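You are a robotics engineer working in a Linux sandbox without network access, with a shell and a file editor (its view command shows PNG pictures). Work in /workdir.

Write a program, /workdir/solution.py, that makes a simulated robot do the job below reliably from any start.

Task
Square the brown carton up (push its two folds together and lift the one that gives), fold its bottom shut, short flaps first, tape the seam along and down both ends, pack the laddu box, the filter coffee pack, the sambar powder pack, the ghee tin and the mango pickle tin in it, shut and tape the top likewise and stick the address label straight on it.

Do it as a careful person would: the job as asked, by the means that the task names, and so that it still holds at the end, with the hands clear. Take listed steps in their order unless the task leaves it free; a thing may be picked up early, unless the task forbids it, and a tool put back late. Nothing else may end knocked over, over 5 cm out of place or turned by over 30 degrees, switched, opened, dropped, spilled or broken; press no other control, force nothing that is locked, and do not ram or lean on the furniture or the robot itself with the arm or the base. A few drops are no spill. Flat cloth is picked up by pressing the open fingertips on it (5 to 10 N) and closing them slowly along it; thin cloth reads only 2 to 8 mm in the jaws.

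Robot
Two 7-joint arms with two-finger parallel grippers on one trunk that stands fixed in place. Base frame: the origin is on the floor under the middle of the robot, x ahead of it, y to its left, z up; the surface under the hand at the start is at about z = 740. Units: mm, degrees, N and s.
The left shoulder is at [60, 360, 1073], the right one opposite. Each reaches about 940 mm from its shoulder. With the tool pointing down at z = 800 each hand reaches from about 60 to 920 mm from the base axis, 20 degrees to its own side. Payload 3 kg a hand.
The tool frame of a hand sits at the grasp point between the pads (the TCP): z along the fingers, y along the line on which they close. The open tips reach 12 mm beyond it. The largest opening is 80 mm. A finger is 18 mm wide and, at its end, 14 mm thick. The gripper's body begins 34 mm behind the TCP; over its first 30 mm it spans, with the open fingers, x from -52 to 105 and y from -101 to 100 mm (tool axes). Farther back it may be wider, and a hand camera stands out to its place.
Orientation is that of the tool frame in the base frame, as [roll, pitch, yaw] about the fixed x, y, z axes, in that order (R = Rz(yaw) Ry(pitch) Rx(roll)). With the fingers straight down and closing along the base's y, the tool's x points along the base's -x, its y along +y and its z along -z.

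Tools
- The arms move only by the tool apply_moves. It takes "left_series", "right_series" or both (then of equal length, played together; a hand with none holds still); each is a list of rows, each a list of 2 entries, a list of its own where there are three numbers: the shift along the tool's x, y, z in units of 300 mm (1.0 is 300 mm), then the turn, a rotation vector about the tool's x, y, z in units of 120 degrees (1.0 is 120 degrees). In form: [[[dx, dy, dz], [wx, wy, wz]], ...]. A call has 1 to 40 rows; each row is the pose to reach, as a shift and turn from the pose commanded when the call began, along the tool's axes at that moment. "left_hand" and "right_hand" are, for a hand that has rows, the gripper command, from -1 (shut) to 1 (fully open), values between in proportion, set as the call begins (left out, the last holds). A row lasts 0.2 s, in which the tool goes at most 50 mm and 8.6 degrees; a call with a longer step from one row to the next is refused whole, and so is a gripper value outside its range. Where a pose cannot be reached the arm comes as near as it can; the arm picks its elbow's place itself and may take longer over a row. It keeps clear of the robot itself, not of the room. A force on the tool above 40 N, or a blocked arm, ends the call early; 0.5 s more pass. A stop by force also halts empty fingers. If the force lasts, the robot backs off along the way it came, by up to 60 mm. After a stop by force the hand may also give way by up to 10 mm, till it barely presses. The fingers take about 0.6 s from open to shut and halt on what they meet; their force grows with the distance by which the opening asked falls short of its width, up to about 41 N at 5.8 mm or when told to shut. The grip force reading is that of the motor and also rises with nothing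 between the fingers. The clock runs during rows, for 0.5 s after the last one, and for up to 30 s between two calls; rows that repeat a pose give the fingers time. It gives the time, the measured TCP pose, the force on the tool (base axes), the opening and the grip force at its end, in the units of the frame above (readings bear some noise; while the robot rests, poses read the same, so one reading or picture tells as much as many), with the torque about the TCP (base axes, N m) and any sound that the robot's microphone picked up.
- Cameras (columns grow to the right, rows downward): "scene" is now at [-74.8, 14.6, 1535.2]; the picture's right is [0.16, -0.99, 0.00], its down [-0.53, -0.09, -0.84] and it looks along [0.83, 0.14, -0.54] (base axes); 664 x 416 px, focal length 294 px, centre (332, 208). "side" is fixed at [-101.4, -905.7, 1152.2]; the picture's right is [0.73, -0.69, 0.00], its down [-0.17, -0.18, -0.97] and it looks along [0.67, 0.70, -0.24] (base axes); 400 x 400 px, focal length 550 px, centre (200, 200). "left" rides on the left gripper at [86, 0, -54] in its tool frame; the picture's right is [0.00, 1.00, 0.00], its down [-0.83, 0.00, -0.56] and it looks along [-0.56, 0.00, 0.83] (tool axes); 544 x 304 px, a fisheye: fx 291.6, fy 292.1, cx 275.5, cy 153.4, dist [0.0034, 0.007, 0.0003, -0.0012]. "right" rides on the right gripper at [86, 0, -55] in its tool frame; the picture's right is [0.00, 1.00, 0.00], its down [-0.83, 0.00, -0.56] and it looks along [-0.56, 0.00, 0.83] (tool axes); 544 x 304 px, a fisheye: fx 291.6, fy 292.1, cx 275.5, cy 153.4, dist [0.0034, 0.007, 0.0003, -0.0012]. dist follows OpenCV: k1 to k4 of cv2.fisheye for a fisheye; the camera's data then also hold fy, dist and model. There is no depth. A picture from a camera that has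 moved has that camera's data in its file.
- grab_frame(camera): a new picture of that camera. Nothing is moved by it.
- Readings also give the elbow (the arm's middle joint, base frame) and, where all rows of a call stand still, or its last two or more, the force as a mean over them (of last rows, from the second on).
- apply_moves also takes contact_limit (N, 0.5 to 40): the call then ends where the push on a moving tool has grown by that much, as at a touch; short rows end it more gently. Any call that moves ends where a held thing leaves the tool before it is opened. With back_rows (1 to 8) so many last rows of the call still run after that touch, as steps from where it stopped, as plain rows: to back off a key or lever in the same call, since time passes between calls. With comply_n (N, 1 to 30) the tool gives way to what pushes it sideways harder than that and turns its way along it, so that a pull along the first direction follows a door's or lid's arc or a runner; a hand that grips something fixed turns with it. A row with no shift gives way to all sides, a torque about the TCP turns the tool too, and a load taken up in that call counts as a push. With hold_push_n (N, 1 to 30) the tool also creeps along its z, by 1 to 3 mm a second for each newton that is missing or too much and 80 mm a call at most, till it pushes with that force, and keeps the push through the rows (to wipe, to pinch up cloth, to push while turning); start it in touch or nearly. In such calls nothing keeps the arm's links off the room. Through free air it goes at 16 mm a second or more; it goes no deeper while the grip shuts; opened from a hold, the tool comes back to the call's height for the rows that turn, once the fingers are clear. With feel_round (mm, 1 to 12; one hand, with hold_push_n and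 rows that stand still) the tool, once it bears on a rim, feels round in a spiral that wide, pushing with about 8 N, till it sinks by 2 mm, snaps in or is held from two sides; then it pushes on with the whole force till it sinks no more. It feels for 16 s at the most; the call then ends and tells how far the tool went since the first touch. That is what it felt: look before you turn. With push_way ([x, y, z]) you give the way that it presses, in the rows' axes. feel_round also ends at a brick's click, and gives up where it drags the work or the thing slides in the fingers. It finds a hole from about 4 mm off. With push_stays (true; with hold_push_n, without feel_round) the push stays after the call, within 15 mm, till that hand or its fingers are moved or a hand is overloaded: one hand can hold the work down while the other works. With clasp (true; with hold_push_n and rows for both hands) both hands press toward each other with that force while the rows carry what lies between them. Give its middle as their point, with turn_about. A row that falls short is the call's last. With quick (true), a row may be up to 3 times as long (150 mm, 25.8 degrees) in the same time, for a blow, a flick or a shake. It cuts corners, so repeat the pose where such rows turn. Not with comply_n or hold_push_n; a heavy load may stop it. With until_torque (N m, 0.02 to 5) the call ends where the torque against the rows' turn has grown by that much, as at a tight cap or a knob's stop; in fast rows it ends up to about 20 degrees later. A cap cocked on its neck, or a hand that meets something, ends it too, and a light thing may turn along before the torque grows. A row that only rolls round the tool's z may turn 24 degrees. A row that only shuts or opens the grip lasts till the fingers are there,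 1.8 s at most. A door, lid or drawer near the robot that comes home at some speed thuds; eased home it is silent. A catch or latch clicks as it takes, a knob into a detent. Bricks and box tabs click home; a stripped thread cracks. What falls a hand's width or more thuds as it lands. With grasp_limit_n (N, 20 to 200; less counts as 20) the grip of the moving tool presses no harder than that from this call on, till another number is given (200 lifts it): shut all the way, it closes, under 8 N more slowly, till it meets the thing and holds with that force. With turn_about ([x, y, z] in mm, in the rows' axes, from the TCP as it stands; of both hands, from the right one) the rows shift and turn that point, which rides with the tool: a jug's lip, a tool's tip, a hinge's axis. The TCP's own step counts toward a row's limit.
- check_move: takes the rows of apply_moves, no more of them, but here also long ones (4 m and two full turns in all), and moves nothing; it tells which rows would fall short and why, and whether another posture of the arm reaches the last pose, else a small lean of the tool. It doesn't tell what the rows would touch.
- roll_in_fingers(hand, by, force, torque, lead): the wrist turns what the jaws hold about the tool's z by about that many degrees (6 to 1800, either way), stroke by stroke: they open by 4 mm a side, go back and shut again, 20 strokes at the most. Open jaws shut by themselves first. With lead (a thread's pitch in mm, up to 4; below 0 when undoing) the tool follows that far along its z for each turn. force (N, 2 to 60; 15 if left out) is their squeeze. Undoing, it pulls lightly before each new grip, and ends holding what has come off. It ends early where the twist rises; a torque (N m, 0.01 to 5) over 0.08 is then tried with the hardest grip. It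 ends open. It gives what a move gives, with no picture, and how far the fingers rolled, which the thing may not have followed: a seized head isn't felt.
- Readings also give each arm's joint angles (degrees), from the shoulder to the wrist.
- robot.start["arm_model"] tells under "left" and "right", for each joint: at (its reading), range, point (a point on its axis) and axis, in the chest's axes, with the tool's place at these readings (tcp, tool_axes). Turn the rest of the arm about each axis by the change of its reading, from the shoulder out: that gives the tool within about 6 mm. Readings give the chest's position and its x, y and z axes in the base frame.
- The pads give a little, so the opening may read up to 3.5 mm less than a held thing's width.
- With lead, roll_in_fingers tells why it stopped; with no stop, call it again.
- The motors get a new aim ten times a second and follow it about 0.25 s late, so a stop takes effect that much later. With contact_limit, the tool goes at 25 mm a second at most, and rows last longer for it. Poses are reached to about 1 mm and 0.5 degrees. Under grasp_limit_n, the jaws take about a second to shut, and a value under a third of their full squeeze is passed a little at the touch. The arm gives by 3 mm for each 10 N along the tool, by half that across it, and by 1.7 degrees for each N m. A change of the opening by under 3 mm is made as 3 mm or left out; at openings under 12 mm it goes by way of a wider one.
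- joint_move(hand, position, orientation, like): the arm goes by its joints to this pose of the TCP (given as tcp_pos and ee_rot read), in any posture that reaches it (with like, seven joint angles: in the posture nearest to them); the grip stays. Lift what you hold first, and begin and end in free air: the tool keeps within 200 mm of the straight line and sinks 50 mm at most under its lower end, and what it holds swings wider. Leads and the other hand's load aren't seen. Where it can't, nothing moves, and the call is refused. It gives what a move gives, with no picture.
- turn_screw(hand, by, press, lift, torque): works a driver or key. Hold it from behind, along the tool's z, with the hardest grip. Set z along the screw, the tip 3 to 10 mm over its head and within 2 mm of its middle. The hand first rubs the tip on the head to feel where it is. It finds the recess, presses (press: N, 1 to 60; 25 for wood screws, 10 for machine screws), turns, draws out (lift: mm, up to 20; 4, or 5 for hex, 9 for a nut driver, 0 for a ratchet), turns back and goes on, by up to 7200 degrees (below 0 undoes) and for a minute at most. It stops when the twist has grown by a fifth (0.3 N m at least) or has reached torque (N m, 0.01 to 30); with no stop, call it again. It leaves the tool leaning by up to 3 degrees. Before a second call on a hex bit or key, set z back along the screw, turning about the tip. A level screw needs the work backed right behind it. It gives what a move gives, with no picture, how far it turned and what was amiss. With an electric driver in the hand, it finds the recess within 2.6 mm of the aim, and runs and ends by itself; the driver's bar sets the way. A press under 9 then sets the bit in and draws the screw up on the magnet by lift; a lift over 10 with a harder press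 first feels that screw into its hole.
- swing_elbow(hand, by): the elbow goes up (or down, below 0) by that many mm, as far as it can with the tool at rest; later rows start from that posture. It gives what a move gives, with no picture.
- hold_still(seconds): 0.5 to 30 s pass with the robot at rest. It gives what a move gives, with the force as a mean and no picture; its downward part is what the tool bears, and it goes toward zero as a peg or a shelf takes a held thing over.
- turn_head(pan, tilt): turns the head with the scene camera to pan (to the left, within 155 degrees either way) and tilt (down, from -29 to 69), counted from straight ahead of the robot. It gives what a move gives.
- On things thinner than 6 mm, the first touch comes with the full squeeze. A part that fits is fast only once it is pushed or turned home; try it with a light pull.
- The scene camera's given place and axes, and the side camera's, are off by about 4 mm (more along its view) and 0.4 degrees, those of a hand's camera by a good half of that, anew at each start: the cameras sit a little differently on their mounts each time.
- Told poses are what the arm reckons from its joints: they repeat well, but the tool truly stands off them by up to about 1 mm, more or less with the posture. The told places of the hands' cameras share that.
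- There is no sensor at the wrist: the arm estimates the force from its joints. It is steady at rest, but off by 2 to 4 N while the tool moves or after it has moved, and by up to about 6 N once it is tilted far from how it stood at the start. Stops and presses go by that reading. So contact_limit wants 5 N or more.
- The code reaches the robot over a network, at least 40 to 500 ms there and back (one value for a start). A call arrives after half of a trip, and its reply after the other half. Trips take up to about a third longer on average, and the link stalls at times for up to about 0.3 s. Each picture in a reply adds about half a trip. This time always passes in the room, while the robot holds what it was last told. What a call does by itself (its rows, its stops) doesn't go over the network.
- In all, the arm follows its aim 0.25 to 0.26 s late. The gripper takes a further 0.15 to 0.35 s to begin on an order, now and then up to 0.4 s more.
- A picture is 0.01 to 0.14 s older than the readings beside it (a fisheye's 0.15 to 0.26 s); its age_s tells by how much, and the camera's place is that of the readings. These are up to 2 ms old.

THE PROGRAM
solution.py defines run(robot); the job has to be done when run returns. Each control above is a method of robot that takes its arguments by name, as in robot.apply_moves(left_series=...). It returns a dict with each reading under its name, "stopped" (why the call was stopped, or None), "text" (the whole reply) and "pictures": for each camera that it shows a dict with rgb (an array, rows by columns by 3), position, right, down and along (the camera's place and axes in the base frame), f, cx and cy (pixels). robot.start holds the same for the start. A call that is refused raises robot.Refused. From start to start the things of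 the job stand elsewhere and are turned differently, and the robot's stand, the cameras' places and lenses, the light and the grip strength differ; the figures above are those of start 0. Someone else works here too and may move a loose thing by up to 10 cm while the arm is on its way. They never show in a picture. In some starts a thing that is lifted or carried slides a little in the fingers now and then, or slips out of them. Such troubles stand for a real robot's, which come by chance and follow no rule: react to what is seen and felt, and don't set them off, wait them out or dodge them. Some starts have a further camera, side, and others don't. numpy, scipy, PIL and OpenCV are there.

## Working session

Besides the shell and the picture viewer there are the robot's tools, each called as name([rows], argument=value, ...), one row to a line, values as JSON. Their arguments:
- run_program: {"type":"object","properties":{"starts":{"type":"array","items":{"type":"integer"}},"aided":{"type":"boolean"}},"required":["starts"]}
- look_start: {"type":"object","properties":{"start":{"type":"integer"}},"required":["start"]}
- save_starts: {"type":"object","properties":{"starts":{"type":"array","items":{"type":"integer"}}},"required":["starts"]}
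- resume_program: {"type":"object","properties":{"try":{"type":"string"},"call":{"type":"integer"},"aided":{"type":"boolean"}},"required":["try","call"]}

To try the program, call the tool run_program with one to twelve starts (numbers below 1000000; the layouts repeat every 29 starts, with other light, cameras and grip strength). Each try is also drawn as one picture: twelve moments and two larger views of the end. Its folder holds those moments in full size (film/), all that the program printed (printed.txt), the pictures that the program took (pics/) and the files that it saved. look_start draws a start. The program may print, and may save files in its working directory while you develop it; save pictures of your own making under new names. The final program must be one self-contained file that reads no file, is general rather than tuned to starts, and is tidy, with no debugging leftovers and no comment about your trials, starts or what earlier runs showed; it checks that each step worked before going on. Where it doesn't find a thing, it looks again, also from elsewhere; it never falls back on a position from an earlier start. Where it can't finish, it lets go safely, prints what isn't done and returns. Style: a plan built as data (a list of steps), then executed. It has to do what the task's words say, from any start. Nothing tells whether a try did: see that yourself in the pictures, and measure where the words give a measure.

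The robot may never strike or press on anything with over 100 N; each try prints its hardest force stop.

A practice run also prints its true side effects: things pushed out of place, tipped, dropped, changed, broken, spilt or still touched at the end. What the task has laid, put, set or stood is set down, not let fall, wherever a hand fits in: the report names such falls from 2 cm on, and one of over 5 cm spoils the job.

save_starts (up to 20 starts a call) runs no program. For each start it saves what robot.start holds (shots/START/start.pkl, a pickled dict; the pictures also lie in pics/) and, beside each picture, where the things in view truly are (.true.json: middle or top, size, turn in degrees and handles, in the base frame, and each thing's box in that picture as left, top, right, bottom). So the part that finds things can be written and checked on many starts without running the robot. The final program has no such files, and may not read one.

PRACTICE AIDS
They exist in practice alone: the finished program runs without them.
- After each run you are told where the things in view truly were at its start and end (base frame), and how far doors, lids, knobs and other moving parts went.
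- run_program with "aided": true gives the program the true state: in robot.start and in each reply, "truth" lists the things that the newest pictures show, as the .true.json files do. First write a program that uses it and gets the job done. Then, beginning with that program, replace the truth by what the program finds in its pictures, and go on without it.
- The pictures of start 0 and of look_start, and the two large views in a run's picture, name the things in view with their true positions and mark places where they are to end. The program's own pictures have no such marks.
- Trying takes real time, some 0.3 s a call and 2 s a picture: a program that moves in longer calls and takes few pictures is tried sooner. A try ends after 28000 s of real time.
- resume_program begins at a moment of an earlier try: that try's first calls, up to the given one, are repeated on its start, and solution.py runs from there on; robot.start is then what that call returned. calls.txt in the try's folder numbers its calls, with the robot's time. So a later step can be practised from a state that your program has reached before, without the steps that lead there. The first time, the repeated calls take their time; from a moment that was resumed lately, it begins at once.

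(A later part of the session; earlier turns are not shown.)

```bash
cd /workdir; cat src/g_flaps.py
```

```text
# --------------------------------------------------------------------- flaps
# These poses are given in the frame of the carton's rim. Side 1 is left, or far.


def touching(turn, finger, point, normal):
    """The pose in which the fingertip, at finger along the tool's y, touches a plane at a point."""
    depth = np.abs(turn.T @ normal) @ (9, 7, 7)
    return Pose(point + normal * depth - turn @ vec(0, finger, 5), turn)


def on_short_flap(side, folded, out, turn, finger, gap=0):
    """A fingertip on the outer face of a short flap, out mm from its crease."""
    along, normal = vec(0, -side * sin(folded), cos(folded)), vec(0, side * cos(folded), sin(folded))
    return touching(turn, finger, vec(0, side * 110, -4) + out * along + (4 + gap) * normal, normal)


def folding_short(folded, out, gap=0, beside=0):
    """Both hands on the short flaps, the left one nearer and the right one farther by beside."""
    tilt = max(30, -35 - folded)
    return [on_short_flap(side, folded, out, rot(X, -side * tilt) @ DOWN, -side * 47, gap).moved(x=-side * beside)
            for side in (1, -1)]


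def pinching_long(side, folded, back=0):
    """The right hand at the end of a long flap, with the flap between its jaws; it stays level at a spread flap."""
    out = np.interp(folded, (-55, -10, 20), (40, 58, 64))
    return Pose(vec(side * 75, -104 - back, -1) + rot(Y, -side * folded) @ vec(side * 2, 0, out),
                rot(Y, -side * max(folded, -10)) @ axes(Y, Z))


def holding_down(x, y, height, tilt=60):
    """The left hand's fingertips across the top, height above the shut flaps."""
    return touching(rot(X, tilt) @ axes(-Y, -Z), 0, vec(x, y, 4 + height), Z)


ON_BOTH_SHORT_FLAPS = Pose(vec(-42, 0, 11), DOWN)


def fold_upright_short_flaps(body, rim):
    """Overbend both short flaps, so that the left hand can press both; tells where the light carton has slid to."""
    start = folding_short(0, 44, 15)
    body.move_both(rim, [raised(start, 110), start], jaws=80, mm=25)
    body.move_both(rim, [folding_short(folded, 44 - folded / 15) for folded in range(0, 91, 15)], mm=8)
    body.move_both(rim, [folding_short(folded, 38) for folded in (105, 120, 135, 145)], mm=4)
    body.move_both(rim, [folding_short(folded, 38) for folded in (125, 105, 90, 70, 50)], mm=10)
    left, right = raised(folding_short(40, 45), 70)
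    body.move_both(rim, [(left, right), (left.moved(z=20), right.moved(0, -120, 20))])
    body.move(left=[rim @ ON_BOTH_SHORT_FLAPS.moved(z=110), rim @ ON_BOTH_SHORT_FLAPS.moved(z=50)], mm=25)
    body.move(left=rim @ ON_BOTH_SHORT_FLAPS, mm=5)
    body.move(right=viewing(rim.at(-HALF_LENGTH * Y), 240, rim.yaw - 90, -16))
    found = fit([body.picture("right")], UPTURNED_HALF_SHUT, rim.level(TABLE))
    note('half', rim.local(found.frame.p), found.frame.yaw - rim.yaw, found.match, found.seen)
    if found.match < UPTURNED_HALF_SHUT.least_match:
        raise Trouble("the short flaps are not folded")
    return rim @ spot(0, rim.local(found.frame.p)[1], 0, 0)


def fold_spread_short_flaps(body, rim, right_spread, left_spread):
    """Fold both short flaps; the right hand keeps its flap down until the left hand presses both."""
    lows = [min(-65, -8 - spread) for spread in (left_spread, right_spread)]
    start, *under = ([folding_short(low + rise, out, gap)[hand] for hand, low in enumerate(lows)]
                     for rise, out, gap in ((0, 88, 8), (5, 72, 12), (20, 62, 8)))
    body.move_both(rim, [raised(start, 110), start], jaws=80, mm=25)
    arc = ((-20, 58, 3), (0, 58), (15, 58), (30, 58), (45, 58), (60, 56, 0, 14), (75, 54, 0, 28), (90, 52, 0, 42))
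    body.move_both(rim, under + [folding_short(*step) for step in arc], mm=8)
    body.move_both(rim, [folding_short(100, 50, 0, 42), folding_short(108, 48, 0, 42)], mm=4)
    keeping = folding_short(96, 45, 0, 42)[1]
    rising = [folding_short(folded, 52, 0, 42)[0] for folded in (90, 70, 50, 35)]
    rising.append(on_short_flap(1, 30, 60, DOWN, 47, 10).moved(x=-42))
    body.move(left=[rim @ pose for pose in rising], right=rim @ keeping, mm=10)
    pressing = [on_short_flap(1, folded, 60, DOWN, 47).moved(x=-42) for folded in (35, 50, 65, 80)]
    body.move(left=[rim @ pose for pose in pressing + [ON_BOTH_SHORT_FLAPS]], mm=8)
    body.move(right=[rim @ keeping.moved(0, -20, 25), rim @ keeping.moved(0, -90, 90)])
    return rim


def fold_long_flap(body, rim, side, rest):
    """Pinch a long flap's end, reaching farther if the jaws miss it, and fold it; tells where the rim then is."""
    upright = -min(rest, 10)
    body.move(right=rim @ pinching_long(side, -rest, 50), jaws=70)
    body.move(right=[rim @ pinching_long(side, folded) for folded in np.linspace(-rest, upright, 3)], mm=10)
    for _ in range(3):
        body.grip("right", 0)
        if body.width("right") > 1.5:
            body.move(right=[rim @ pinching_long(side, folded) for folded in np.linspace(upright, 72, 14)], deg=7)
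            return rim
        body.grip("right", 70)
        rim = rim @ spot(0, 14, 0, 0)
        body.move(right=rim @ pinching_long(side, upright), mm=10)
    raise Trouble("the flap is not in the jaws")


def release_long_flap(body, rim, side):
    body.grip("right", 10)
    body.move(right=rim @ pinching_long(side, 71, 30), mm=10)


def fold_shut(job, shape, height, fold_short_flaps):
    """Fold the short flaps, then the long ones; the left hand stays on them."""
    body = job.body
    found = sight_carton(job, shape)
    near, far = found.joints[:2] or (0, 0)
    rim = fold_short_flaps(body, found.frame.moved(z=height), *found.joints[2:])
    rim = fold_long_flap(body, rim, 1, far)
    body.move(left=[rim @ ON_BOTH_SHORT_FLAPS.moved(z=70), rim @ holding_down(40, 130, 80),
                    rim @ holding_down(77, 92, 50, 30)], mm=20)
    body.move(left=rim @ holding_down(77, 92, 10, 30), mm=6)
    release_long_flap(body, rim, 1)
    body.move(left=rim @ holding_down(77, 92, -3, 30), right=rim @ pinching_long(1, 20, 35))
    rim = fold_long_flap(body, rim, -1, near)
    body.move(left=[rim @ holding_down(77, 92, 60, 30), rim @ holding_down(10, 50, 65)], mm=15)
    body.move(left=rim @ holding_down(10, 50, 13), mm=4)
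    release_long_flap(body, rim, -1)
    body.move(left=[rim @ holding_down(5, 50, 0), rim @ holding_down(0, 48, -13)], mm=3)
    body.move(right=[rim @ Pose(vec(0, -170, 100), rot(X, -10) @ axes(Y, Z)),
                     rim @ Pose(vec(0, -270, 150), rot(X, -50) @ rot(Y, 120) @ axes(Y, -Z)), HOME["right"]])


def hold_flaps_again(body, rim):
    """Press both folded long flaps down once more."""
    body.move(left=[rim @ holding_down(0, 90, 170), rim @ holding_down(0, 50, 75)], right=HOME["right"], jaws=80)
    body.move(left=[rim @ holding_down(0, 50, 5), rim @ holding_down(0, 48, -13)], mm=4)


def spreading_short(spread, out, gap=0):
    pair = []
    for side in (1, -1):
        along, normal = vec(0, side * sin(spread), cos(spread)), vec(0, -side * cos(spread), sin(spread))
        point = vec(0, side * HALF_LENGTH, -4) + out * along + (2 + gap) * normal
        pair.append(touching(rot(X, -side * 15) @ DOWN, -side * 47, point, normal))
    return pair


def spreading_long(spread, out, gap=0):
    pair = []
    for side in (-1, 1):
        along, normal = vec(side * sin(spread), 0, cos(spread)), vec(-side * cos(spread), 0, sin(spread))
        turn = rot(X, side * 20) @ rot(Y, side * 10) @ axes(-Z, side * X)
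        point = vec(side * HALF_WIDTH, 0, 0) + out * along + (2 + gap + 7 * abs(turn[:, 1] @ normal)) * normal
        pair.append(touching(turn, 0, point, normal))
    return pair


def spread_flaps(job):
    """Bend the four top flaps outward, two opposite ones at a time, so that a hand fits in."""
    body = job.body
    rim = sight_carton(job, UPRIGHT_OPEN).frame.moved(z=UPRIGHT_RIM)

    def bend(pushing, start, opening):
        body.move_both(rim, [raised(start, 80)], jaws=opening, hold=2)
        body.move_both(rim, [start], mm=10)
        body.move_both(rim, [pushing(0, 66)] + [pushing(spread, 58) for spread in range(15, 106, 15)], mm=10)
        body.move_both(rim, [pushing(spread, 58) for spread in (80, 55, 40)] + [raised(pushing(40, 58), 130)], mm=15)

    bend(spreading_short, spreading_short(0, 60, 15), 80)
    start = spreading_long(0, 68, 10)
    body.move(left=rim @ Pose(vec(-60, 150, 170), start[0].R),
              right=[rim @ Pose(vec(60, -200, 170), rot(Z, 90) @ DOWN), rim @ Pose(vec(70, -120, 170), start[1].R)], jaws=0)
    bend(spreading_long, start, 0)
    body.move(left=HOME["left"], right=Pose(vec(720, -330, 1080), rot(Z, 90) @ DOWN), jaws=80)
    body.go_home()
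    if min(sight_carton(job, UPRIGHT_SPREAD).joints) < 25:
        raise Trouble("the flaps have sprung back")


def draw_carton_left(job):
    """Hook two fingertips behind the left wall and draw the packed carton to where the arms cross freely over it."""
    body = job.body
    body.go_home()
    rim = sight_carton(job, UPRIGHT_SPREAD).frame.moved(z=UPRIGHT_RIM)
    goal = TOP_SPOT.moved(z=UPRIGHT_RIM)
    turn = rot(X, 10) @ rot(Z, 90) @ DOWN
    hooked = touching(turn, 0, vec(0, 110, -12), -Y)
    free = hooked.moved(y=-14)
    body.move(left=HOME["left"].moved(y=120), right=(rim @ free).level(1050), jaws={"right": 70})
    body.move(right=rim @ free.moved(z=40))
    body.move(right=[rim @ free, rim @ hooked, goal @ hooked], mm=8, deg=2)
    body.move(right=[goal @ free, goal @ free.moved(z=130)], mm=20)
    job.places["carton"] = TOP_SPOT
    body.move(right=HOME["right"], jaws=80)
```

```bash
cd /workdir; cat src/h_tape.py
```

```text
# ---------------------------------------------------------------------- tape

GUN_LEAN = rot(Y, -18.5)  # the handle then rests against the hand, so that the gun cannot sag
GUN_GRIP = Pose(vec(0, 0, 29), DOWN @ GUN_LEAN)
OFF_THE_ROLL = GUN_GRIP.inverse() @ GUN_GRIP.moved(-12, 0, 5)
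AGAINST_THE_ROLL = GUN_GRIP.inverse() @ GUN_GRIP.moved(x=9)
ROLLER = vec(-173, -33, 0)
TAIL = 45
BRACING = rot(vec(0.6, 0.8, 0), -3) @ rot(Z, -55) @ DOWN
BUTT, HANGING = -97, 282  # where the gun's butt is gripped, and how far its nose then hangs down


def rolling(y, height, pitch):
    """The right hand's pose for the gun's roller at y along the seam, the gun pitch degrees below level."""
    turn = axes(X, vec(0, cos(pitch), sin(pitch)))
    return Pose(vec(0, y, height) - turn @ ROLLER, turn @ GUN_LEAN)


def roll(body, rim, *steps, **options):
    body.move(right=[rim @ rolling(*step) for step in steps], **options)


def upending(job):
    """Poses that stand the gun on its nose, low over the bare table to the right of the label's feeder."""
    place = spot(720, job.places["address label"].p[1] - 280)
    heading = reach_of("right", place)[1]
    return [Pose(place.p + Z * (20 + 29 * cos(pitch) + 185 * sin(pitch)),
                 rot(Z, heading + 2 * pitch) @ rot(Y, pitch) @ GUN_GRIP.R) for pitch in range(0, 76, 15)]


def sight_gun(job, shape):
    def views(gun):
        return {"right": viewing(gun.at(vec(10, 10, 30)), 290 + 130 * (shape is GUN_ON_NOSE), wrap(gun.yaw, 180))}

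    return sight(job, "tape gun", shape, views).frame


def grips_gun_at_roll(body):
    """Whether the handle reaches back under the hand's camera, as it does when gripped next to the roll."""
    share = RED.share(cv2.cvtColor(body.picture("right").rgb[:20], cv2.COLOR_RGB2HSV)).mean()
    note('handle', share)
    return share > 0.2


def take_gun(job):
    """Slide the open jaws along the handle until they push the roll, so that the grip is always the same."""
    body = job.body
    grip = sight_gun(job, TAPE_GUN) @ GUN_GRIP
    behind = grip @ OFF_THE_ROLL
    body.move(right=[behind.moved(z=115), behind.moved(z=30)], jaws=50)
    if body.move(right=behind, mm=10, contact_limit=10):
        raise Trouble("the hand has landed on the tape gun")
    snug = grip @ AGAINST_THE_ROLL
    body.move(right=[grip.moved(z=5), grip, snug], mm=3)
    body.grip("right", 0, hold=5, grasp_limit_n=200)
    if not 18 < body.width("right") < 26 or not grips_gun_at_roll(body):
        raise Trouble("the tape gun is not gripped next to its roll")
    job.holding["right"] = Held("tape gun", body.width("right"), job.dropped.pop("tape gun", grip))
    body.move(right=snug.moved(z=25), mm=20)


def lay_gun_down(job, place, turn):
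    """The gun hangs by its butt: stand its nose on the table, tip it back hub up and slide it to its place."""
    body = job.body
    arc = [place @ Pose(rot(Y, pitch) @ vec(-HANGING, 0, 29), rot(Y, -20 - pitch / 5) @ turn) for pitch in range(90, 29, -10)]
    end = place @ Pose(vec(BUTT, 0, 33), rot(Y, -10) @ turn)
    body.move(right=[arc[0].level(body.aim["right"].p[2]), arc[0].moved(z=20)], mm=20, deg=6)
    body.move(right=arc + [end.moved(z=20), end], mm=10)
    if body.width("right") > 28:  # held across its thicker way, it now stands on its edge
        end = place @ Pose(vec(BUTT, -15, 70), rot(X, 45) @ rot(Y, -10) @ turn)
        body.move(right=end, deg=5)
    body.grip("right", 62)
    body.move(right=[end.moved(*-60 * end.R[:, 2]), place @ Pose(vec(BUTT, 0, 280), turn)])
    job.places["tape gun"] = place


def hang_gun_back(job, place, hub_behind=False):
    """Lift the gun by its butt, carry it round the carton's front, turn it as it hangs and lay it in its place."""
    body, start = job.body, job.body.aim["right"]
    height = TABLE + HANGING + 50

    def drawn_in(frame, reach):
        distance, bearing = reach_of("right", frame)
        return vec(*SHOULDER["right"], height) + min(distance, reach) * rot(Z, bearing) @ X

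    heading = min(150, wrap((start @ spot(0, 0, 90, 0)).yaw - 170) + 80)
    upright = rot(Z, heading) @ DOWN
    way = [Pose(drawn_in(start, 720), start.R).level(max(height, start.p[2]))]
    if job.places["carton"].local(start.p)[1] > -150:
        way += [Pose(vec(490, *way[0].p[1:]), upright), Pose(vec(490, -430, height), upright)]
    body.move(right=way + [Pose(drawn_in(place, 660), upright)], mm=15, deg=6)
    if hub_behind:  # the wrist does not quite make the half turn
        place = spot(*place.p[:2], min(place.yaw, -15))
    turn = rot(Z, 180 * hub_behind) @ DOWN
    body.move(right=[Pose(drawn_in(place, 660), rot(Z, yaw) @ rot(Y, 20) @ turn)
                     for yaw in np.linspace(heading - 180 * hub_behind, place.yaw, 4)])
    lay_gun_down(job, place, turn)


def return_gun(job, clearance=UPTURNED_RIM + FLAP + 30):
    """Carry the gun back over the carton and lay it in its place."""
    body, grip = job.body, job.holding["right"].origin

    def crossing(y):
        pose = job.places["carton"] @ rolling(y, clearance, 85)
        return Pose(pose.p, rot(Z, np.interp(y, (-200, 100), (-35, 0))) @ pose.R)

    way = [pose for pose in upending(job)[::-1] if pose.R[2, 0] < body.aim["right"].R[2, 0] - 0.1]
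    if body.aim["right"].R[0, 2] > 0.9:
        body.move(right=crossing(min(230, job.places["carton"].local(body.aim["right"].p)[1])))
        way = [crossing(-200)] + upending(job)[::-1]
    if not grips_gun_at_roll(body):
        job.dropped["tape gun"] = job.holding.pop("right").origin
        hang_gun_back(job, grip @ GUN_GRIP.inverse())
        return
    body.move(right=way + [grip.moved(z=20)])
    body.move(right=grip.moved(z=-3), mm=4, contact_limit=8)
    body.grip("right", 50)
    del job.holding["right"]
    job.places["tape gun"] = grip @ GUN_GRIP.inverse()
    body.move(right=[grip.moved(z=5), grip @ OFF_THE_ROLL, (grip @ OFF_THE_ROLL).moved(z=250)])


def swing_handle_out(job, gun):
    """Hook the gun's handle with shut fingers and swing it away from the carton."""
    body, floor = job.body, job.places["carton"]
    side = int(np.sign(floor.local(gun.p)[1]))
    inward = -side * np.sign((gun.R[:, 1] @ floor.R[:, 1]))
    start, end = (floor.local(gun.at(vec(x, y * inward, 33))) for x, y in ((-75, 33), (-55, -60)))
    start[1] = side * max(side * start[1], HALF_LENGTH + 35)
    turn = rot(X, -side * 10) @ rot(Z, -side * 90) @ DOWN
    hand, other = HANDS[::side]
    hooked, drawn = floor @ Pose(start, turn), floor @ Pose(end, turn)
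    body.move(**{other: HOME[other].moved(y=-200 * side)})
    body.move(**{hand: [hooked.level(1020), hooked.moved(z=40)]}, jaws=0)
    body.move(**{hand: hooked}, mm=10, contact_limit=8)
    body.move(**{hand: drawn.level(body.aim[hand].p[2])}, mm=10)
    body.move(**{hand: drawn.level(1020)})
    body.move(**{hand: HOME[hand]}, jaws=80)


def grip_butt(job, shape):
    """Grip the gun's butt lightly, so that the gun can swing in the fingers; first make room for the hand."""
    body = job.body
    outline = np.vstack([block((-33, 33), np.linspace(-106, 106, 9), (-34,)), block((-56, 104), (-22, 22), (-34,))])
    for _ in range(4):
        body.move(left=ASIDE)
        gun = sight_gun(job, shape)
        heading = wrap(gun.yaw, 180)
        ends = gun.at(shape.parts()[0][1]).reshape(2, 4, 3).mean(1)
        butt = Pose(ends[0] + 20 * unit(ends[1] - ends[0]), DOWN)
        distance, bearing = reach_of("right", butt)
        lean = np.interp(distance, (760, 840), (0, 25)) * np.sign(cos(heading - bearing))
        butt = Pose(butt.p, rot(Z, heading) @ rot(Y, -lean) @ DOWN)
        if (np.abs(job.places["carton"].local(butt.at(outline))) > (85, 120, 220)).any(1).all():
            break
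        swing_handle_out(job, gun)
    else:
        raise Trouble("the tape gun lies too close to the carton")
    body.move(right=[aloft("right", butt).level(1040), butt.moved(z=45)], jaws=62)
    if body.move(right=butt, mm=10, contact_limit=10):
        raise Trouble("the hand does not get to the tape gun's butt")
    body.grip("right", 0, hold=6, grasp_limit_n=20)
    if not 18 < body.width("right") < 38:
        raise Trouble("the tape gun's butt is not in the jaws")


def fetch_gun(job, carton):
    """Get the gun that has slipped to lie hub up near its place."""
    place = job.dropped["tape gun"] @ GUN_GRIP.inverse()
    for _ in range(4):
        shape = search_table(job, {"tape gun": [TAPE_GUN, FLIPPED_GUN, GUN_ON_BUTT, GUN_ON_NOSE]})["tape gun"]
        x, y, _ = place.local(job.places["tape gun"].p)
        if shape is TAPE_GUN and abs(x) < 90 and -130 < y < 30 and place.gap(job.places["tape gun"])[1] < 45:
            return
        sight_carton(job, carton)
        grip_butt(job, shape)
        nose_to_robot = abs(wrap(job.places["tape gun"].yaw)) > 90
        hang_gun_back(job, place, hub_behind=nose_to_robot != (shape is FLIPPED_GUN))
    raise Trouble("the tape gun does not come to lie at its place")


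def roll_on_wall(body, rim, side, start, pitch):
    """Set the roller on an end wall and roll a first stretch, pressing harder until tape is heard to run."""
    end = start + 20 * np.sign(-25 - start)
    for depth in range(116, 103, -4):
        roll(body, rim, (side * depth, start, pitch), mm=3)
        roll(body, rim, (side * depth, end, pitch), mm=3)
        if body.heard("rip"):
            return side * depth
        roll(body, rim, (side * 135, end, pitch), (side * 135, start, pitch), mm=10)
    raise Trouble("the tape does not take on the end wall")


def shows_tape(pictures, points):
    """Whether a strip that differs from the card on both its sides covers these points, given as rows across it."""
    contrasts = []
    for picture in pictures:
        colours, seen = picture.sample(points, cv2.blur(picture.rgb, (3, 3)))
        logs = np.log(colours + 0.01)
        card = (logs[:, 0] + logs[:, 3]) / 2
        contrasts.append(np.linalg.norm(logs[:, 1:3] - card[:, None], axis=2).min(1) * seen.all(1))
    note('tape', (np.max(contrasts, 0) * 100).astype(int))
    return np.sum(np.max(contrasts, 0) < 0.07) <= 1


def bare_stretches(job, shape, height):
    """Look at the seam from above and at each end wall from its side."""
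    body = job.body
    found = sight_carton(job, shape)
    rim = found.frame.moved(z=height)
    across = vec(-45, -9, 9, 45)[:, None] * X
    body.move(**{hand: viewing(rim.at(vec(0, 114 * side, -50)), 200, rim.yaw - 90 * side, 56)
                 for hand, side in zip(HANDS, (1, -1))}, jaws=80)
    stretches = {"seam": (found.pictures, block((0,), range(-104, 105, 8), (2,))),
                 **{hand + " end": ([body.picture(hand)], block((0,), (114 * side,), range(-10, -35, -4)))
                    for hand, side in zip(HANDS, (1, -1))}}
    body.move(**HOME)
    return [name for name, (pictures, line) in stretches.items() if not shows_tape(pictures, rim.at(line[:, None] + across))]


def lay_tape(job, shape, height):
    """While the left hand holds the carton: roll tape up the right end, along the seam and down the left end."""
    body = job.body
    if body.aim["left"].p[2] > TABLE + height + 60:
        hold_flaps_again(body, sight_carton(job, shape).frame.moved(z=height))
    rim = sight_carton(job, shape, ["right"]).frame.moved(z=height)
    take_gun(job)

    body.move(right=upending(job))
    roll(body, rim, (-165, -TAIL, 85), (-140, -TAIL, 85), mm=15, deg=6)
    if not grips_gun_at_roll(body):
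        raise Trouble("the tape gun has slid in the fingers")
    wall = roll_on_wall(body, rim, -1, -TAIL, 85)
    roll(body, rim, (wall, 2, 85), (-118, 10, 85), (-112, 14, 85), (-104, 13, 85), (-96, 10, 85), (-60, 9, 85), mm=5)
    body.move(left=rim @ holding_down(0, 50, 20), mm=5)
    body.move(left=[rim @ holding_down(0, 90, 60), rim @ holding_down(0, 300, 100), ASIDE], mm=25)
    roll(body, rim, (-20, 9, 70), (20, 9, 55), (60, 9, 45), (105, 9, 45), mm=6, deg=3)
    roll(body, rim, (112, 12, 45), (134, 12, 35), (134, -8, 16), mm=5, deg=3)

    brace = Pose(rim.at(vec(0, 64, 6)), BRACING)
    around = [Pose(vec(560, 400, 1230), BRACING), Pose(vec(600, 30, 1200), BRACING), brace.moved(z=90)]
    try:
        body.move(left=around + [brace.moved(z=28)], right=body.aim["right"], jaws=0)
        body.move(left=brace, right=body.aim["right"], mm=4)
        wall = roll_on_wall(body, rim, 1, -8, 16)
        roll(body, rim, (wall, -TAIL, 16), (135, -TAIL, 16), mm=4)
    finally:
        body.move(left=around[::-1])

    roll(body, rim, *[(y, -TAIL, pitch) for y, pitch in ((140, 40), (150, 55), (165, 70), (180, 85), (230, 85))], mm=10)


def tape_seam(job, shape, height, place):
    """Tape the seam unless that is done, see that the gun is back at its place, and check the tape."""
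    if "tape gun" in job.dropped:
        fetch_gun(job, shape)
        knocked = sight_carton(job, shape).frame.p[1] - place.p[1]
        if abs(knocked) > 30:
            shove(job, -knocked, 0.65 * height)
            job.body.go_home()
    if height not in job.taped:
        lay_tape(job, shape, height)
        job.taped.add(height)
        return_gun(job, height + 45)
    if "tape gun" in job.dropped:
        take_gun(job)
        return_gun(job)
    job.body.go_home()
    if bare := bare_stretches(job, shape, height):
        job.taped.remove(height)
        raise Trouble("there is no tape on the " + " or the ".join(bare))
```

```bash
cd /workdir; cat src/i_goods.py src/j_label.py src/z_plan.py; cat dev/shim.py dev/runner.py res.sh mk.sh
```

```text
# --------------------------------------------------------------------- goods

CAMERA_FAR = axes(-Z, X)
OVER_PARKING = Pose(vec(650, 230, 1080), rot(Y, -20) @ CAMERA_FAR)
BITE = 3
REACHES, LEANS = (795, 825, 852, 872, 888), (5, 15, 25, 35, 45)
LANES = ((FLAT_SPOT, 48, 225), (FLAT_SPOT, 140, 200), (WORK_SPOT, 70, 245))  # frame, half width, extent to the left


def aloft(hand, pose):
    """High above a pose, and drawn in a little where the arm is near its full stretch."""
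    distance, heading = reach_of(hand, pose)
    return pose.level(990).moved(*-max(0, distance - 780) / 3 * vec(cos(heading), sin(heading)))


def grip_on(good, lean):
    """The hand's pose in the frame of a thing that it holds by its top."""
    return Pose(vec(0, 0, good.size[2] - BITE), rot(Y, -lean) @ CAMERA_FAR)


def facing(good, hand, frame):
    """The thing's frame, turned as far as its shape or the wrist's range asks."""
    heading = reach_of(hand, frame)[1]
    turn = 5 if good.round else max(-16, wrap(frame.yaw - heading - 55, 180) + 55)
    return spot(*frame.p[:2], heading + turn)


def is_handy(good, frame):
    """Whether the thing stands clear of the work, where the left hand can take it to pack it."""
    outline = frame.at(good.shape.parts()[0][1])
    in_the_way = any(abs(x) < half_width and y < extent
                     for lane, half_width, extent in LANES for x, y, _ in lane.local(outline))
    return (not in_the_way and WORK_SPOT.local(frame.p)[1] > 270
            and reach_of("left", frame)[0] < np.interp(good.lean, LEANS, REACHES))


def way_to_take(good, frame):
    """The hand that reaches the thing, and how far it leans."""
    distances = {hand: reach_of(hand, frame)[0] for hand in HANDS}
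    hand = "left" if distances["left"] < max(REACHES[-1], distances["right"]) else "right"
    return hand, max(good.lean, np.interp(distances[hand], REACHES, LEANS))


def turn_camera_far(body, hand):
    if body.aim[hand].R[0, 0] < 0:
        side = 1 if hand == "left" else -1
        body.move(**{hand: Pose(HOME[hand].p + vec(30, 40 * side, -100), rot(Z, -90 * side) @ DOWN)})


def sight_good(job, good):
    """Look at a thing from close above with the hand that can take it."""
    body = job.body
    hand, _ = way_to_take(good, job.places[good.name])
    if hand == "right":
        body.move(left=Pose(ASIDE.p, body.aim["left"].R))
    turn_camera_far(body, hand)

    def hover(frame):
        return (facing(good, hand, frame) @ grip_on(good, way_to_take(good, frame)[1])).moved(z=120)

    body.move(**{hand: aloft(hand, hover(job.places[good.name]))}, jaws=80)
    return sight(job, good.name, good.shape, lambda frame: {hand: hover(frame)}).frame


def take(job, good):
    """Grip the thing that has just been sighted; tells the hand and its pose on the thing."""
    body, frame = job.body, job.places[good.name]
    hand, lean = way_to_take(good, frame)
    pose = facing(good, hand, frame) @ grip_on(good, lean)
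    body.move(**{hand: [pose.moved(z=60), pose.moved(z=25)]}, jaws=good.size[1] + 22)
    if body.move(**{hand: pose}, mm=10, contact_limit=8):
        raise Trouble(f"the hand has landed on the {good.name}")
    body.grip(hand, 0, hold=6, grasp_limit_n=20)
    if not -5 < body.width(hand) - good.size[1] < 2:
        raise Trouble(f"the {good.name} is not square in the jaws")
    gripped = fit([body.picture(hand)], good.shape, frame, 60, 0.5)
    note('gripped', frame.local(gripped.frame.p), round(gripped.match, 2), round(gripped.seen, 2))
    if gripped.match < 0.5 or np.linalg.norm(gripped.frame.p - frame.p) > 11:
        raise Trouble(f"the {good.name} is not gripped by its middle")
    job.holding[hand] = Held(good.name, body.width(hand), pose)
    return hand, grip_on(good, lean)


def set_down(job, hand, pose):
    """Lower the held thing to a pose, or until it touches, let go and rise."""
    body = job.body
    body.move(**{hand: [aloft(hand, pose), pose.moved(z=130), pose.moved(z=50)]}, mm=25)
    body.move(**{hand: pose}, mm=6, contact_limit=6)
    body.grip(hand, job.holding.pop(hand).width + 11)
    body.move(**{hand: [pose.moved(z=130), aloft(hand, pose)]}, mm=20)


def carry(job, hand, pose):
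    origin = job.holding[hand].origin
    job.body.move(**{hand: [origin.moved(z=60), aloft(hand, origin)]}, mm=25)
    set_down(job, hand, pose)


def free_place(job, good):
    """The nearest bare patch of table on which the thing would be handy."""
    body, frame = job.body, job.places[good.name]
    hand, lean = way_to_take(good, frame)
    turn_camera_far(body, "left")
    body.move(left=[body.aim["left"].level(1000), OVER_PARKING], jaws=80)
    view = Overhead(body.picture("left"), vec(680, 230, TABLE), 280, 4.0)
    _, saturation, value = cv2.split(cv2.medianBlur(view.hsv, 3))
    bare = (view.seen & (saturation < 0.2) & (value > 0.45) & (value < 1.5)).astype(np.uint8)
    bare |= cv2.dilate(view.outline([frame.at(good.shape.parts()[0][1])]), np.ones((7, 7))) & view.seen
    for finger_room in (64, 52):
        footprint = np.ones((round((good.size[1] + finger_room) / view.step), round((good.size[0] + 28) / view.step)))
        points = view.points[cv2.erode(bare, footprint, borderValue=0) > 0]
        for point in sorted(points, key=lambda point: np.linalg.norm(point - frame.p)):
            place = spot(*point[:2], -12)
            if (540 < reach_of("left", place)[0] < 785 and reach_of(hand, place)[0] < np.interp(lean, LEANS, REACHES)
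                    and is_handy(good, place.moved(y=-12))):
                return facing(good, hand, place)
    raise Trouble(f"there is no free place for the {good.name}")


def park(job, good):
    """Move a thing that is in the way, or too far off to be packed, to a handy place."""
    place = free_place(job, good)
    sight_good(job, good)
    hand, grip = take(job, good)
    carry(job, hand, place @ grip)
    job.places[good.name] = place
    if hand == "right":
        job.body.go_home("right")
    sight_good(job, good)


def clear_work_area(job):
    awkward = [good for good in GOODS if not is_handy(good, job.places[good.name])]
    for good in sorted(awkward, key=lambda good: way_to_take(good, job.places[good.name])[0] == "left"):
        park(job, good)
    if awkward:
        job.body.move(left=job.body.aim["left"].level(1000))
        job.body.go_home()


def lies_packed(job, good, floor):
    """Whether the left camera sees the thing's top at its place in the carton."""
    length, width, height = good.size
    top = block(np.linspace(-0.3, 0.3, 9) * length, np.linspace(-0.3, 0.3, 9) * width, (height,)) + good.place
    colours, seen = job.body.picture("left").sample(floor.at(top)[None])
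    share = good.colour._replace(saturation=0.3, white=0).share(cv2.cvtColor(colours, cv2.COLOR_RGB2HSV))
    return seen.any() and share[seen].mean() > 0.35


def fell_into_place(job, good):
    body = job.body
    floor = sight_carton(job, UPRIGHT_SPREAD).frame.moved(z=9)
    body.move(right=HOME["right"].moved(y=-80))
    turn_camera_far(body, "left")
    body.move(left=aloft("left", floor @ Pose(vec(*good.place), np.eye(3)) @ grip_on(good, good.lean)), jaws=80)
    return lies_packed(job, good, floor)


def pack(job, good):
    body = job.body
    if job.dropped.pop(good.name, None) and fell_into_place(job, good):
        return
    if not is_handy(good, sight_good(job, good)):
        park(job, good)
    hand, grip = take(job, good)
    floor = sight_carton(job, UPRIGHT_SPREAD, ["right"]).frame.moved(z=9)
    body.move(right=HOME["right"].moved(y=-80))
    low_edge = vec(0, np.sign(good.slant) * good.size[1] / 2, 0)
    turn = rot(X, -good.slant)
    slanted = Pose(vec(*good.place) + good.lift * Z + low_edge - turn @ low_edge, turn)
    carry(job, hand, floor @ slanted @ grip)
    body.grip(hand, 80)
    if not lies_packed(job, good, floor):
        raise Trouble(f"the {good.name} is not at its place in the carton")

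# --------------------------------------------------------------------- label

LABEL_HAND = axes(rot(Y, 55) @ X, Y)
LABEL_ASIDE = -32


def under_label(along, height, opening):
    """In the label's frame: the lower fingertip along mm past its near edge and height above it."""
    tip = vec(along - 57, 0, FEEDER_HEIGHT + height)
    return Pose(tip - LABEL_HAND @ vec(0, -opening / 2, 12), LABEL_HAND)


def clear_lane(job):
    """Push the carton to the left until the hand has room behind the label."""
    frame = sight_carton(job, UPRIGHT_SHUT).frame
    label = job.places["address label"]
    corners = label.local(frame.at(block((-79, 79), (-114,), (0,))))
    distance = (75 - corners[:, 1].min()) / cos(frame.yaw - label.yaw)
    if distance > 0:
        shove(job, distance)


def peel_label(job):
    """Slip a finger under the label's free end, pinch it and lift the label off its feeder."""
    body = job.body
    body.move(left=ASIDE)
    label = sight(job, "address label", LABEL,
                  lambda frame: {"right": viewing(frame.at(vec(0, 0, FEEDER_HEIGHT)), 230, 0, 42)}).frame
    body.move(right=label @ under_label(-15, 110, 40), jaws=40)
    body.move(right=label @ under_label(-15, -20, 40), mm=15)
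    body.move(right=[label @ under_label(12, -20, 40), label @ under_label(14, 2, 40)], mm=4)
    body.move(right=label @ under_label(18, 8, 16), jaws=16, mm=3)
    held = under_label(20, 12, 0)
    body.move(right=label @ held, jaws=0, mm=2, hold=3)
    body.move(right=[label @ held.moved(*shift) for shift in ((0, 0, 25), (-20, 0, 60), (-40, 0, 120))], mm=5)
    body.move(right=label @ held.moved(-40, 0, 200), mm=20)
    if fit([body.picture("right")], LABEL, label).match > LABEL.least_match:
        raise Trouble("the label has stayed on its feeder")


def sight_stuck_label(job):
    """The frames of the carton and of the label on its top."""
    found = sight_carton(job, UPRIGHT_SHUT)
    label = fit(found.pictures, STUCK_LABEL, found.frame @ spot(LABEL_ASIDE, 0, 90, 0))
    note('label', found.frame.local(label.frame.p), wrap(label.frame.yaw - found.frame.yaw, 180), label.match)
    if label.match < STUCK_LABEL.least_match:
        raise Trouble("the label is not on the carton")
    return found.frame, label.frame


def stick_label(job):
    """Lay the label lengthwise on the near half of the top; the left hand pins it while the right one lets go."""
    body = job.body
    clear_lane(job)
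    top = sight_carton(job, UPRIGHT_SHUT).frame.moved(z=STUCK_LABEL.height)
    peel_label(job)

    def laying(y, height):
        return top @ Pose(vec(LABEL_ASIDE, y, height), rot(Z, 90) @ LABEL_HAND)

    def pinning(y, height):
        return top @ holding_down(LABEL_ASIDE, y, height, 55)

    body.move(right=laying(11, 140), mm=20)
    body.move(right=[laying(*step) for step in ((11, 94), (-2, 83), (-17, 70), (-33, 48), (-41, 32))], mm=4)
    body.move(left=[pinning(150, 150), pinning(54, 35)], jaws=30)
    body.move(left=[pinning(42, 8), pinning(42, -9)], mm=4)
    body.grip("right", 10)
    body.move(right=laying(-70, 30), mm=3)
    body.move(right=[laying(-130, 70), laying(-130, 150)], mm=15)
    body.move(left=[pinning(42, 30), pinning(100, 170)], mm=20)
    body.go_home()
    sight_stuck_label(job)


def press_label(job):
    """Dab the label down all over, and see that it lies straight."""
    body = job.body
    _, label = sight_stuck_label(job)
    turn = rot(Z, wrap(label.yaw - 90, 180) + 90) @ DOWN
    dabs = [Pose(label.at(vec(x, 0, STUCK_LABEL.height + 12)), turn) for x in (0, 24, 46, -24, -46)]
    body.move(left=ASIDE, right=dabs[0].moved(z=60), jaws={"right": 34})
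    body.move(right=[dab.moved(z=z) for dab in dabs for z in (12, 2, -4, -4, 12)], mm=5)
    body.move(right=dabs[-1].moved(z=200))
    body.go_home()
    carton, label = sight_stuck_label(job)
    body.move(**HOME, jaws=80)
    if abs(wrap(label.yaw - carton.yaw, 90)) > 6:
        raise Trouble("the label is not straight")

# ---------------------------------------------------------------------- plan


class Step(NamedTuple):
    name: str
    action: object
    arguments: tuple = ()
    tries: int = 2


PLAN = [
    Step("find the things", survey),
    Step("clear the work area", clear_work_area, tries=4),
    Step("square the carton up", square_up, tries=3),
    Step("stand the carton bottom up", stand_bottom_up),
    Step("fold the bottom shut", fold_shut, (UPTURNED_OPEN, UPTURNED_RIM, fold_upright_short_flaps)),
    Step("tape the bottom", tape_seam, (UPTURNED_SHUT, UPTURNED_RIM, BOTTOM_SPOT), 6),
    Step("turn the carton upright", turn_upright),
    Step("spread the top flaps", spread_flaps),
    *[Step(f"pack the {good.name}", pack, (good,), 4) for good in GOODS],
    Step("draw the carton to the left", draw_carton_left),
    Step("fold the top shut", fold_shut, (UPRIGHT_SPREAD, UPRIGHT_RIM, fold_spread_short_flaps)),
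    Step("tape the top", tape_seam, (UPRIGHT_SHUT, UPRIGHT_RIM, TOP_SPOT), 6),
    Step("stick the label on", stick_label, tries=3),
    Step("press the label down", press_label),
]


def let_go(job):
    """Back both hands out, put back what they still hold, and bring them to rest."""
    body = job.body
    for hand, held in list(job.holding.items()):
        body.grip(hand, 0, hold=5)
        if abs(body.width(hand) - held.width) > 6:
            job.dropped[held.name] = job.holding.pop(hand).origin
    for hand in HANDS:
        pose = body.pose(hand)
        with suppress(Trouble):
            if hand not in job.holding:
                body.grip(hand, min(80, body.width(hand) + 14))
                if pose.R[2, 2] > -0.7 and pose.p[2] < 1050:
                    body.move(**{hand: pose.moved(*-40 * pose.R[:, 2])}, mm=15)
        with suppress(Trouble):
            rise = 90 if hand in job.holding else max(0, 1050 - body.aim[hand].p[2])
            body.move(**{hand: body.aim[hand].moved(z=rise)}, mm=15)
    if job.holding and "left" not in job.holding:
        body.move(left=Pose(ASIDE.p, body.aim["left"].R))
    for hand, held in list(job.holding.items()):
        if held.name == "tape gun":
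            return_gun(job)
        else:
            set_down(job, hand, held.origin)
    body.go_home()


def carry_out(job, step):
    """Try a step until it works, letting go after each failure and searching for what is lost."""
    troubles = Trouble, job.body.robot.Refused
    sought = {}
    for _ in range(step.tries):
        try:
            if sought:
                search_table(job, sought)
            step.action(job, *step.arguments)
            return True
        except troubles as trouble:
            print(f"Trouble in '{step.name}': {trouble}")
            sought = getattr(trouble, "sought", {})
        for _ in range(3):
            try:
                let_go(job)
                break
            except troubles as trouble:
                print(f"Trouble in letting go: {trouble}")
        else:
            break
    return False


def run(robot):
    job = Job(robot)
    for index, step in enumerate(PLAN):
        if not carry_out(job, step):
            print("Not done: " + "; ".join(left.name for left in PLAN[index:]))
            return
    print("The carton is packed, taped and labelled.")

# ---- development shim
import pickle,json,time,os,traceback,sys
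np.set_printoptions(precision=1,suppress=True,linewidth=200)
LOG=open('log.txt','w'); TR={}; CNT=[0]
def log(*a): print(*a,file=LOG,flush=True)
def ii(a): return '['+','.join(str(int(round(x))) for x in a)+']'
def angs():
    c=TR.get('brown carton')
    s=f"C{ii(c['centre'])}{c['yaw']+90:.0f}"+(f"t{c['tilt']}" if c['tilt'] not in(0,90) else '')+' ' if c else ''
    return s+' '.join(''.join(w[0] for w in n.split()[2:])+f"={t['now']:.0f}" for n,t in sorted(FRESH.items()) if 'now' in t and abs(t['now'])>2 and abs(t['now']-90)>1.5 and 'back wall' not in n and 'right wall' not in n)
FRESH={}; LAST={}; CFG=json.load(open("/workdir/dev/cfg.json"))
def moves():
    s=''
    for n,t in FRESH.items():
        if 'carton' in n: continue
        p=np.array(t['centre']); o=LAST.get(n)
        if o is None or np.linalg.norm(p-o[0])>3 or t['tilt']!=o[1]:
            if o is not None: s+=f" {n.split()[0][:3]}{ii(p)}{t['yaw']:.0f}"+(f"t{t['tilt']}" if t['tilt'] else '')
            LAST[n]=(p,t['tilt'])
    return s
class Proxy:
    def __init__(s,r): s._r=r; s.start=r.start; s.Refused=r.Refused
    def __getattr__(s,name):
        def call(**kw):
            try: r=getattr(s._r,name)(**kw)
            except s.Refused as e: log('REFUSED',name,e); raise
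            CNT[0]+=1
            if 'truth' in r and name=='grab_frame' : FRESH.clear(); FRESH.update({t['name']:t for t in r['truth']}); TR.update(FRESH)
            elif 'truth' in r: FRESH.clear(); FRESH.update({t['name']:t for t in r['truth']}); TR.update(FRESH)
            if name=='joint_move': h=kw['hand']; log(f"#{CNT[0]} J{h[0]}",ii(r[h+'_joint angles']),r['stopped'] or '')
            if name=='grab_frame' and 'truth' in r: json.dump(r['truth'],open(f'truth_{CNT[0]:03d}.json','w'))
            if name=='grab_frame':
                p=r['pictures'][kw['camera']]; nm=f"p{CNT[0]:03d}_{kw['camera']}"; cv2.imwrite(nm+'.png',p['rgb'][:,:,::-1])
                d={k:np.asarray(v).tolist() for k,v in p.items() if k!='rgb'}; b=JOB[0].body; d['grey']=np.asarray(b.grey.get(kw['camera'],[])).tolist(); d['w']=b.reply.get(kw['camera']+'_grip_width',80); json.dump(d,open(nm+'.json','w'))
            return r
        return call
_play=Body.play
def play(s,rows,options):
    t=time.time(); n=CNT[0]
    try: return _play(s,rows,options)
    finally:
        if CNT[0]>n:
            r=s.reply; line=f"#{CNT[0]}"
            for h in HANDS:
                F=s.force(h)
                if h not in rows[0]:
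                    if np.linalg.norm(F)>8: line+=f" ({h[0]}F{ii(F)})"
                    continue
                P=s.pose(h); e,ea=P.gap(rows[-1][h])
                line+=f" {h[0].upper()}{ii(P.p)}"+(f" e{ii(P.p-rows[-1][h].p)}/{ea:.0f}" if e>3 or ea>1.5 else '')+(f" F{ii(F)}" if np.linalg.norm(F)>4 else '')+(f" w{s.width(h):.1f}"+(f" g{r[h+'_gripper_force']:.0f}" if options.get(h+'_hand')==-1 else '') if h+'_hand' in options else '')+(f" q{ii(r[h+'_joint angles'])}" if ea>4 or e>12 or CFG.get("q") else '')
            extra=[l for l in r['text'].split('\n') if not l.startswith(('clock','left_','right_','chest','head ','head:','pictures','truth','left joints','right joints','stops so','stopped in'))]
            log(line,'|',angs()+moves(),(r['stopped'] or '')[:90],*[e[:160].replace('rip, ','r') for e in extra])
Body.play=play
_fit=fit
def fit(pictures,shape,guess,*a,**k):
    s=_fit(pictures,shape,guess,*a,**k); FITS.append(s); return s
FITS=[]; JOB=[None]
def note(*a): log('  ',*a)
def print(*a,**k):
    import builtins
    builtins.print(*a,**k)
    if 'file' not in k: builtins.print('!!',*a,file=LOG,flush=True)
def snap(cams=('scene','side')):
    for c in cams:
        try: JOB[0].body.robot.grab_frame(camera=c)
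        except Exception as e: pass
def dump(o):
    if isinstance(o,Pose): return ('Pose',o.p,o.R)
    if isinstance(o,Held): return ('Held',)+tuple(dump(x) for x in o)
    if isinstance(o,dict): return {k:dump(v) for k,v in o.items()}
    return o
def undump(o):
    if isinstance(o,tuple) and o and isinstance(o[0],str) and o[0] in('Pose','Held'): return globals()[o[0]](*[undump(x) for x in o[1:]])
    if isinstance(o,dict): return {k:undump(v) for k,v in o.items()}
    return o
def mark(job,name):
    log(f'=== {name} @{CNT[0]} t={job.body.reply["clock"]:.0f} real={time.time()-T0:.0f}')
    st=dict(n=CNT[0],TR=TR,job=dump({k:v for k,v in vars(job).items() if k!='body'}),body=dump({k:v for k,v in vars(job.body).items() if k not in('robot','reply')}))
    pickle.dump(st,open(f'state_{CNT[0]:03d}.pkl','wb')); open('marks.txt','a').write(f'{CNT[0]} {name}\n')
T0=time.time()
def begin(robot):
    job=Job(Proxy(robot)); JOB[0]=job; cfg=json.load(open('/workdir/dev/cfg.json')); first=None
    if robot.start['clock']>0:
        st=pickle.load(open(cfg['state'],'rb')); CNT[0]=st['n']; TR.update(st['TR']); vars(job).update(undump(st['job'])); vars(job.body).update(undump(st['body'])); first=cfg['first']
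    return job,cfg,first
_recognise=recognise
def carton_truth(shape):
    c=FRESH.get('brown carton')
    if c is None: return None
    F=spot(*c['centre'][:2],wrap(c['yaw']+90,180))
    if shape is FLAT: return F@spot(0,-75,0,0)
    if shape is TUBE: return F
    return F@spot(77 if shape in(UPTURNED_OPEN,UPTURNED_SHUT) else -77,0,0,0)
def recognise(pictures,shape,guess=None):
    FITS.clear(); f=_recognise(pictures,shape,guess)
    name=[k for k,v in globals().items() if v is shape] or [g.name for g in GOODS if g.colour==shape.parts()[0][0]] or ['address label']; name=name[0]
    if guess is None: return f
    if f is None: note('see',name,'NONE',[(ii(x.frame.p[:2]),round(float(x.match),2),round(x.seen,2)) for x in FITS[-2:]]); return f
    t=FRESH.get({'LABEL':'address label'}.get(name,name)); F=spot(*t['centre'][:2],t['yaw']+90*('label' in t['name'])) if t else (carton_truth(shape) if name.isupper() and name not in('TAPE_GUN','LABEL') else None)
    d=np.linalg.norm(f.frame.p-guess.p)
    note('see',name,ii(f.frame.p[:2]),f'{f.frame.yaw:.1f}',ii(f.joints) if f.joints else '',f'm{f.match:.2f} s{f.seen:.2f}',f"err{F.local(f.frame.p)[:2]} {wrap(f.frame.yaw-F.yaw,180):.1f}" if F else '',f'MOVED {d:.0f}' if d>25 else '')
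    return f
def run(robot):
    job,cfg,first=begin(robot); names=[s.name for s in PLAN]
    global let_go
    _let_go=let_go
    def let_go(job): snap(); _let_go(job)
    for step in PLAN[names.index(first) if first else 0:]:
        mark(job,step.name)
        if step.name==cfg.get('stop'): snap(); return
        try:
            if not carry_out(job,step._replace(tries=min(step.tries,cfg.get('tries',9)))): log('FAIL',step.name); snap(); return
        except Exception as e:
            log('FAIL',traceback.format_exc(limit=-4)); snap(); return
        if step.name==names[0]: note({k[:5]:ii([*v.p[:2],v.yaw]) for k,v in job.places.items()})
    mark(job,'end'); snap()
#!/bin/bash
# res.sh run 'step words' ['stop words'] : prepare a resume; res.sh - - 'stop words' only sets the stop
cd /workdir; python3 - "$@" <<'P'
import sys,glob,json,re
exec(open('/workdir/tools/off.py').read()); exec(open('/workdir/src/z_plan.py').read()); cfg={}
if sys.argv[1]!='-':
    R=run_dir(sys.argv[1]); n,name=[l.strip().split(' ',1) for l in open(R+'/marks.txt') if sys.argv[2] in l][0]
    name=[s.name for s in PLAN if os.environ['FIRST'] in s.name][0] if 'FIRST' in os.environ else name
    cfg=dict(state=f'{R}/state_{int(n):03d}.pkl',first=name); print(R.split('/')[-1],n,name)
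if len(sys.argv)>3: cfg['stop']=[s.name for s in PLAN if sys.argv[3] in s.name][0]
json.dump(cfg,open('/workdir/dev/cfg.json','w'))
P
#!/bin/bash
# mk.sh [experiment] : solution.py = src + shim + runner or experiment
cd /workdir; cat src/[a-z]_*.py dev/shim.py dev/${1:-runner}.py > solution.py; python3 -m py_compile solution.py
```

```bash
cd /workdir; ./res.sh 091:87 'fold the top' 'stick the label'; ./mk.sh; cat dev/cfg.json; ls runs | tail -5
```

```text
091_start87 378 fold the top shut
{"state": "/workdir/runs/091_start87/state_378.pkl", "first": "fold the top shut", "stop": "stick the label on"}104_start92
105_start92
106_start92
107_start92
108_start100
```

resume_program(try="091_start87", call=378, aided=true)

```text
start 87: the program ran to its end; ended at 802 s after 28 calls; force stops 3, the hardest at 40 N; side effects: none; picture: runs/109_start87/film.png
truly, at the start (base frame, mm): brown carton middle [691.0, -83.0, 742.0], turned -103.0 degrees; laddu box middle [622.0, 234.0, 757.0], turned 3.0 degrees; brown carton inside top [648.0, -73.0, 818.0], turned -103.0 degrees; filter coffee pack middle [640.0, 135.0, 758.0], turned -11.0 degrees; sambar powder pack middle [863.0, 216.0, 755.0], turned 23.0 degrees; ghee tin middle [741.0, 135.0, 760.0], turned -68.0 degrees; mango pickle tin middle [884.0, 97.0, 760.0], turned -103.0 degrees; address label middle [912.0, -229.0, 815.0], turned -107.0 degrees; brown carton back bottom flap middle [572.0, -210.0, 751.0], turned to 0.0 degrees (shut 90.0, open 0.0); brown carton back wall middle [659.0, -229.0, 751.0], turned to 178.0 degrees (shut 90.0, open 0.0); brown carton right bottom flap middle [568.0, -245.0, 744.0], turned to -0.0 degrees (shut 90.0, open 0.0); brown carton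 back top flap middle [745.0, -249.0, 751.0], turned to 0.0 degrees (shut 90.0, open 0.0); brown carton front bottom flap middle [605.0, -64.0, 742.0], turned to 0.0 degrees (shut 90.0, open 0.0); brown carton left bottom flap middle [616.0, -30.0, 748.0], turned to 0.0 degrees (shut 90.0, open 0.0); brown carton left wall middle [699.0, -49.0, 748.0], turned to 2.0 degrees (shut 90.0, open 0.0); brown carton front top flap middle [778.0, -103.0, 742.0], turned to 0.0 degrees (shut 90.0, open 0.0)
truly, at the end (base frame, mm): brown carton middle [738.0, -138.0, 792.0], turned -94.0 degrees; laddu box middle [666.0, -177.0, 765.0], turned -2.0 degrees; filter coffee pack middle [669.0, -91.0, 765.0], turned -2.0 degrees; sambar powder pack middle [666.0, -100.0, 798.0], turned -3.0 degrees; ghee tin middle [631.0, -178.0, 802.0], turned -57.0 degrees; mango pickle tin middle [687.0, -182.0, 802.0], turned -92.0 degrees; address label middle [912.0, -229.0, 815.0], turned -107.0 degrees; brown carton right top flap middle [652.0, -276.0, 863.0], turned to -51.5 degrees (shut 90.0, open 0.0); brown carton left top flap middle [669.0, 15.0, 839.0], turned to -89.5 degrees (shut 90.0, open 0.0); brown carton back top flap middle [555.0, -130.0, 868.0], turned to -49.9 degrees (shut 90.0, open 0.0); brown carton right wall middle [653.0, -246.0, 792.0], turned to 88.3 degrees (shut 90.0, open 0.0); brown carton front top flap middle [767.0, -140.0, 867.0], turned to -50.8 degrees (shut 90.0, open 0.0); brown carton left wall middle [668.0, -23.0, 792.0], turned to 88.3 degrees (shut 90.0, open 0.0); brown carton back wall middle [584.0, -132.0, 792.0], turned to 91.7 degrees (shut 90.0, open 0.0); brown carton right bottom flap middle [655.0, -208.0, 746.0], turned to 89.8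 degrees (shut 90.0, open 0.0)
truly, parts that move: brown carton back bottom flap turns from 90 (shut) to 0 (open) degrees: 0 at the start, 0 to 90.3 on the way, 90.1 at the end; brown carton back wall turns from 90 (shut) to 0 (open) degrees: 178 at the start, 45 to 178 on the way, 91.7 at the end; brown carton right bottom flap turns from 90 (shut) to 0 (open) degrees: -0 at the start, -0 to 138.8 on the way, 89.8 at the end; brown carton back top flap turns from 90 (shut) to 0 (open) degrees: 0 at the start, -100.4 to 4.7 on the way, -49.9 at the end; brown carton front bottom flap turns from 90 (shut) to 0 (open) degrees: 0 at the start, 0 to 90.3 on the way, 90.1 at the end; brown carton left bottom flap turns from 90 (shut) to 0 (open) degrees: 0 at the start, 0 to 136.6 on the way, 89.8 at the end; brown carton left wall turns from 90 (shut) to 0 (open) degrees: 2 at the start, 2 to 135 on the way, 88.3 at the end; brown carton front top flap turns from 90 (shut) to 0 (open) degrees: 0 at the start, -101.5 to 3.7 on the way, -50.8 at the end
Trouble in 'fold the top shut': the arm stopped: stopped in row 14 (left hand): the force on the tool passed its limit at 40 N (the readings are from after the stop); the commanded pose is now the measured one
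Trouble in 'fold the top shut': the arm stopped: stopped in row 14 (left hand): the force on the tool passed its limit at 40 N (the readings are from after the stop); the commanded pose is now the measured one
```

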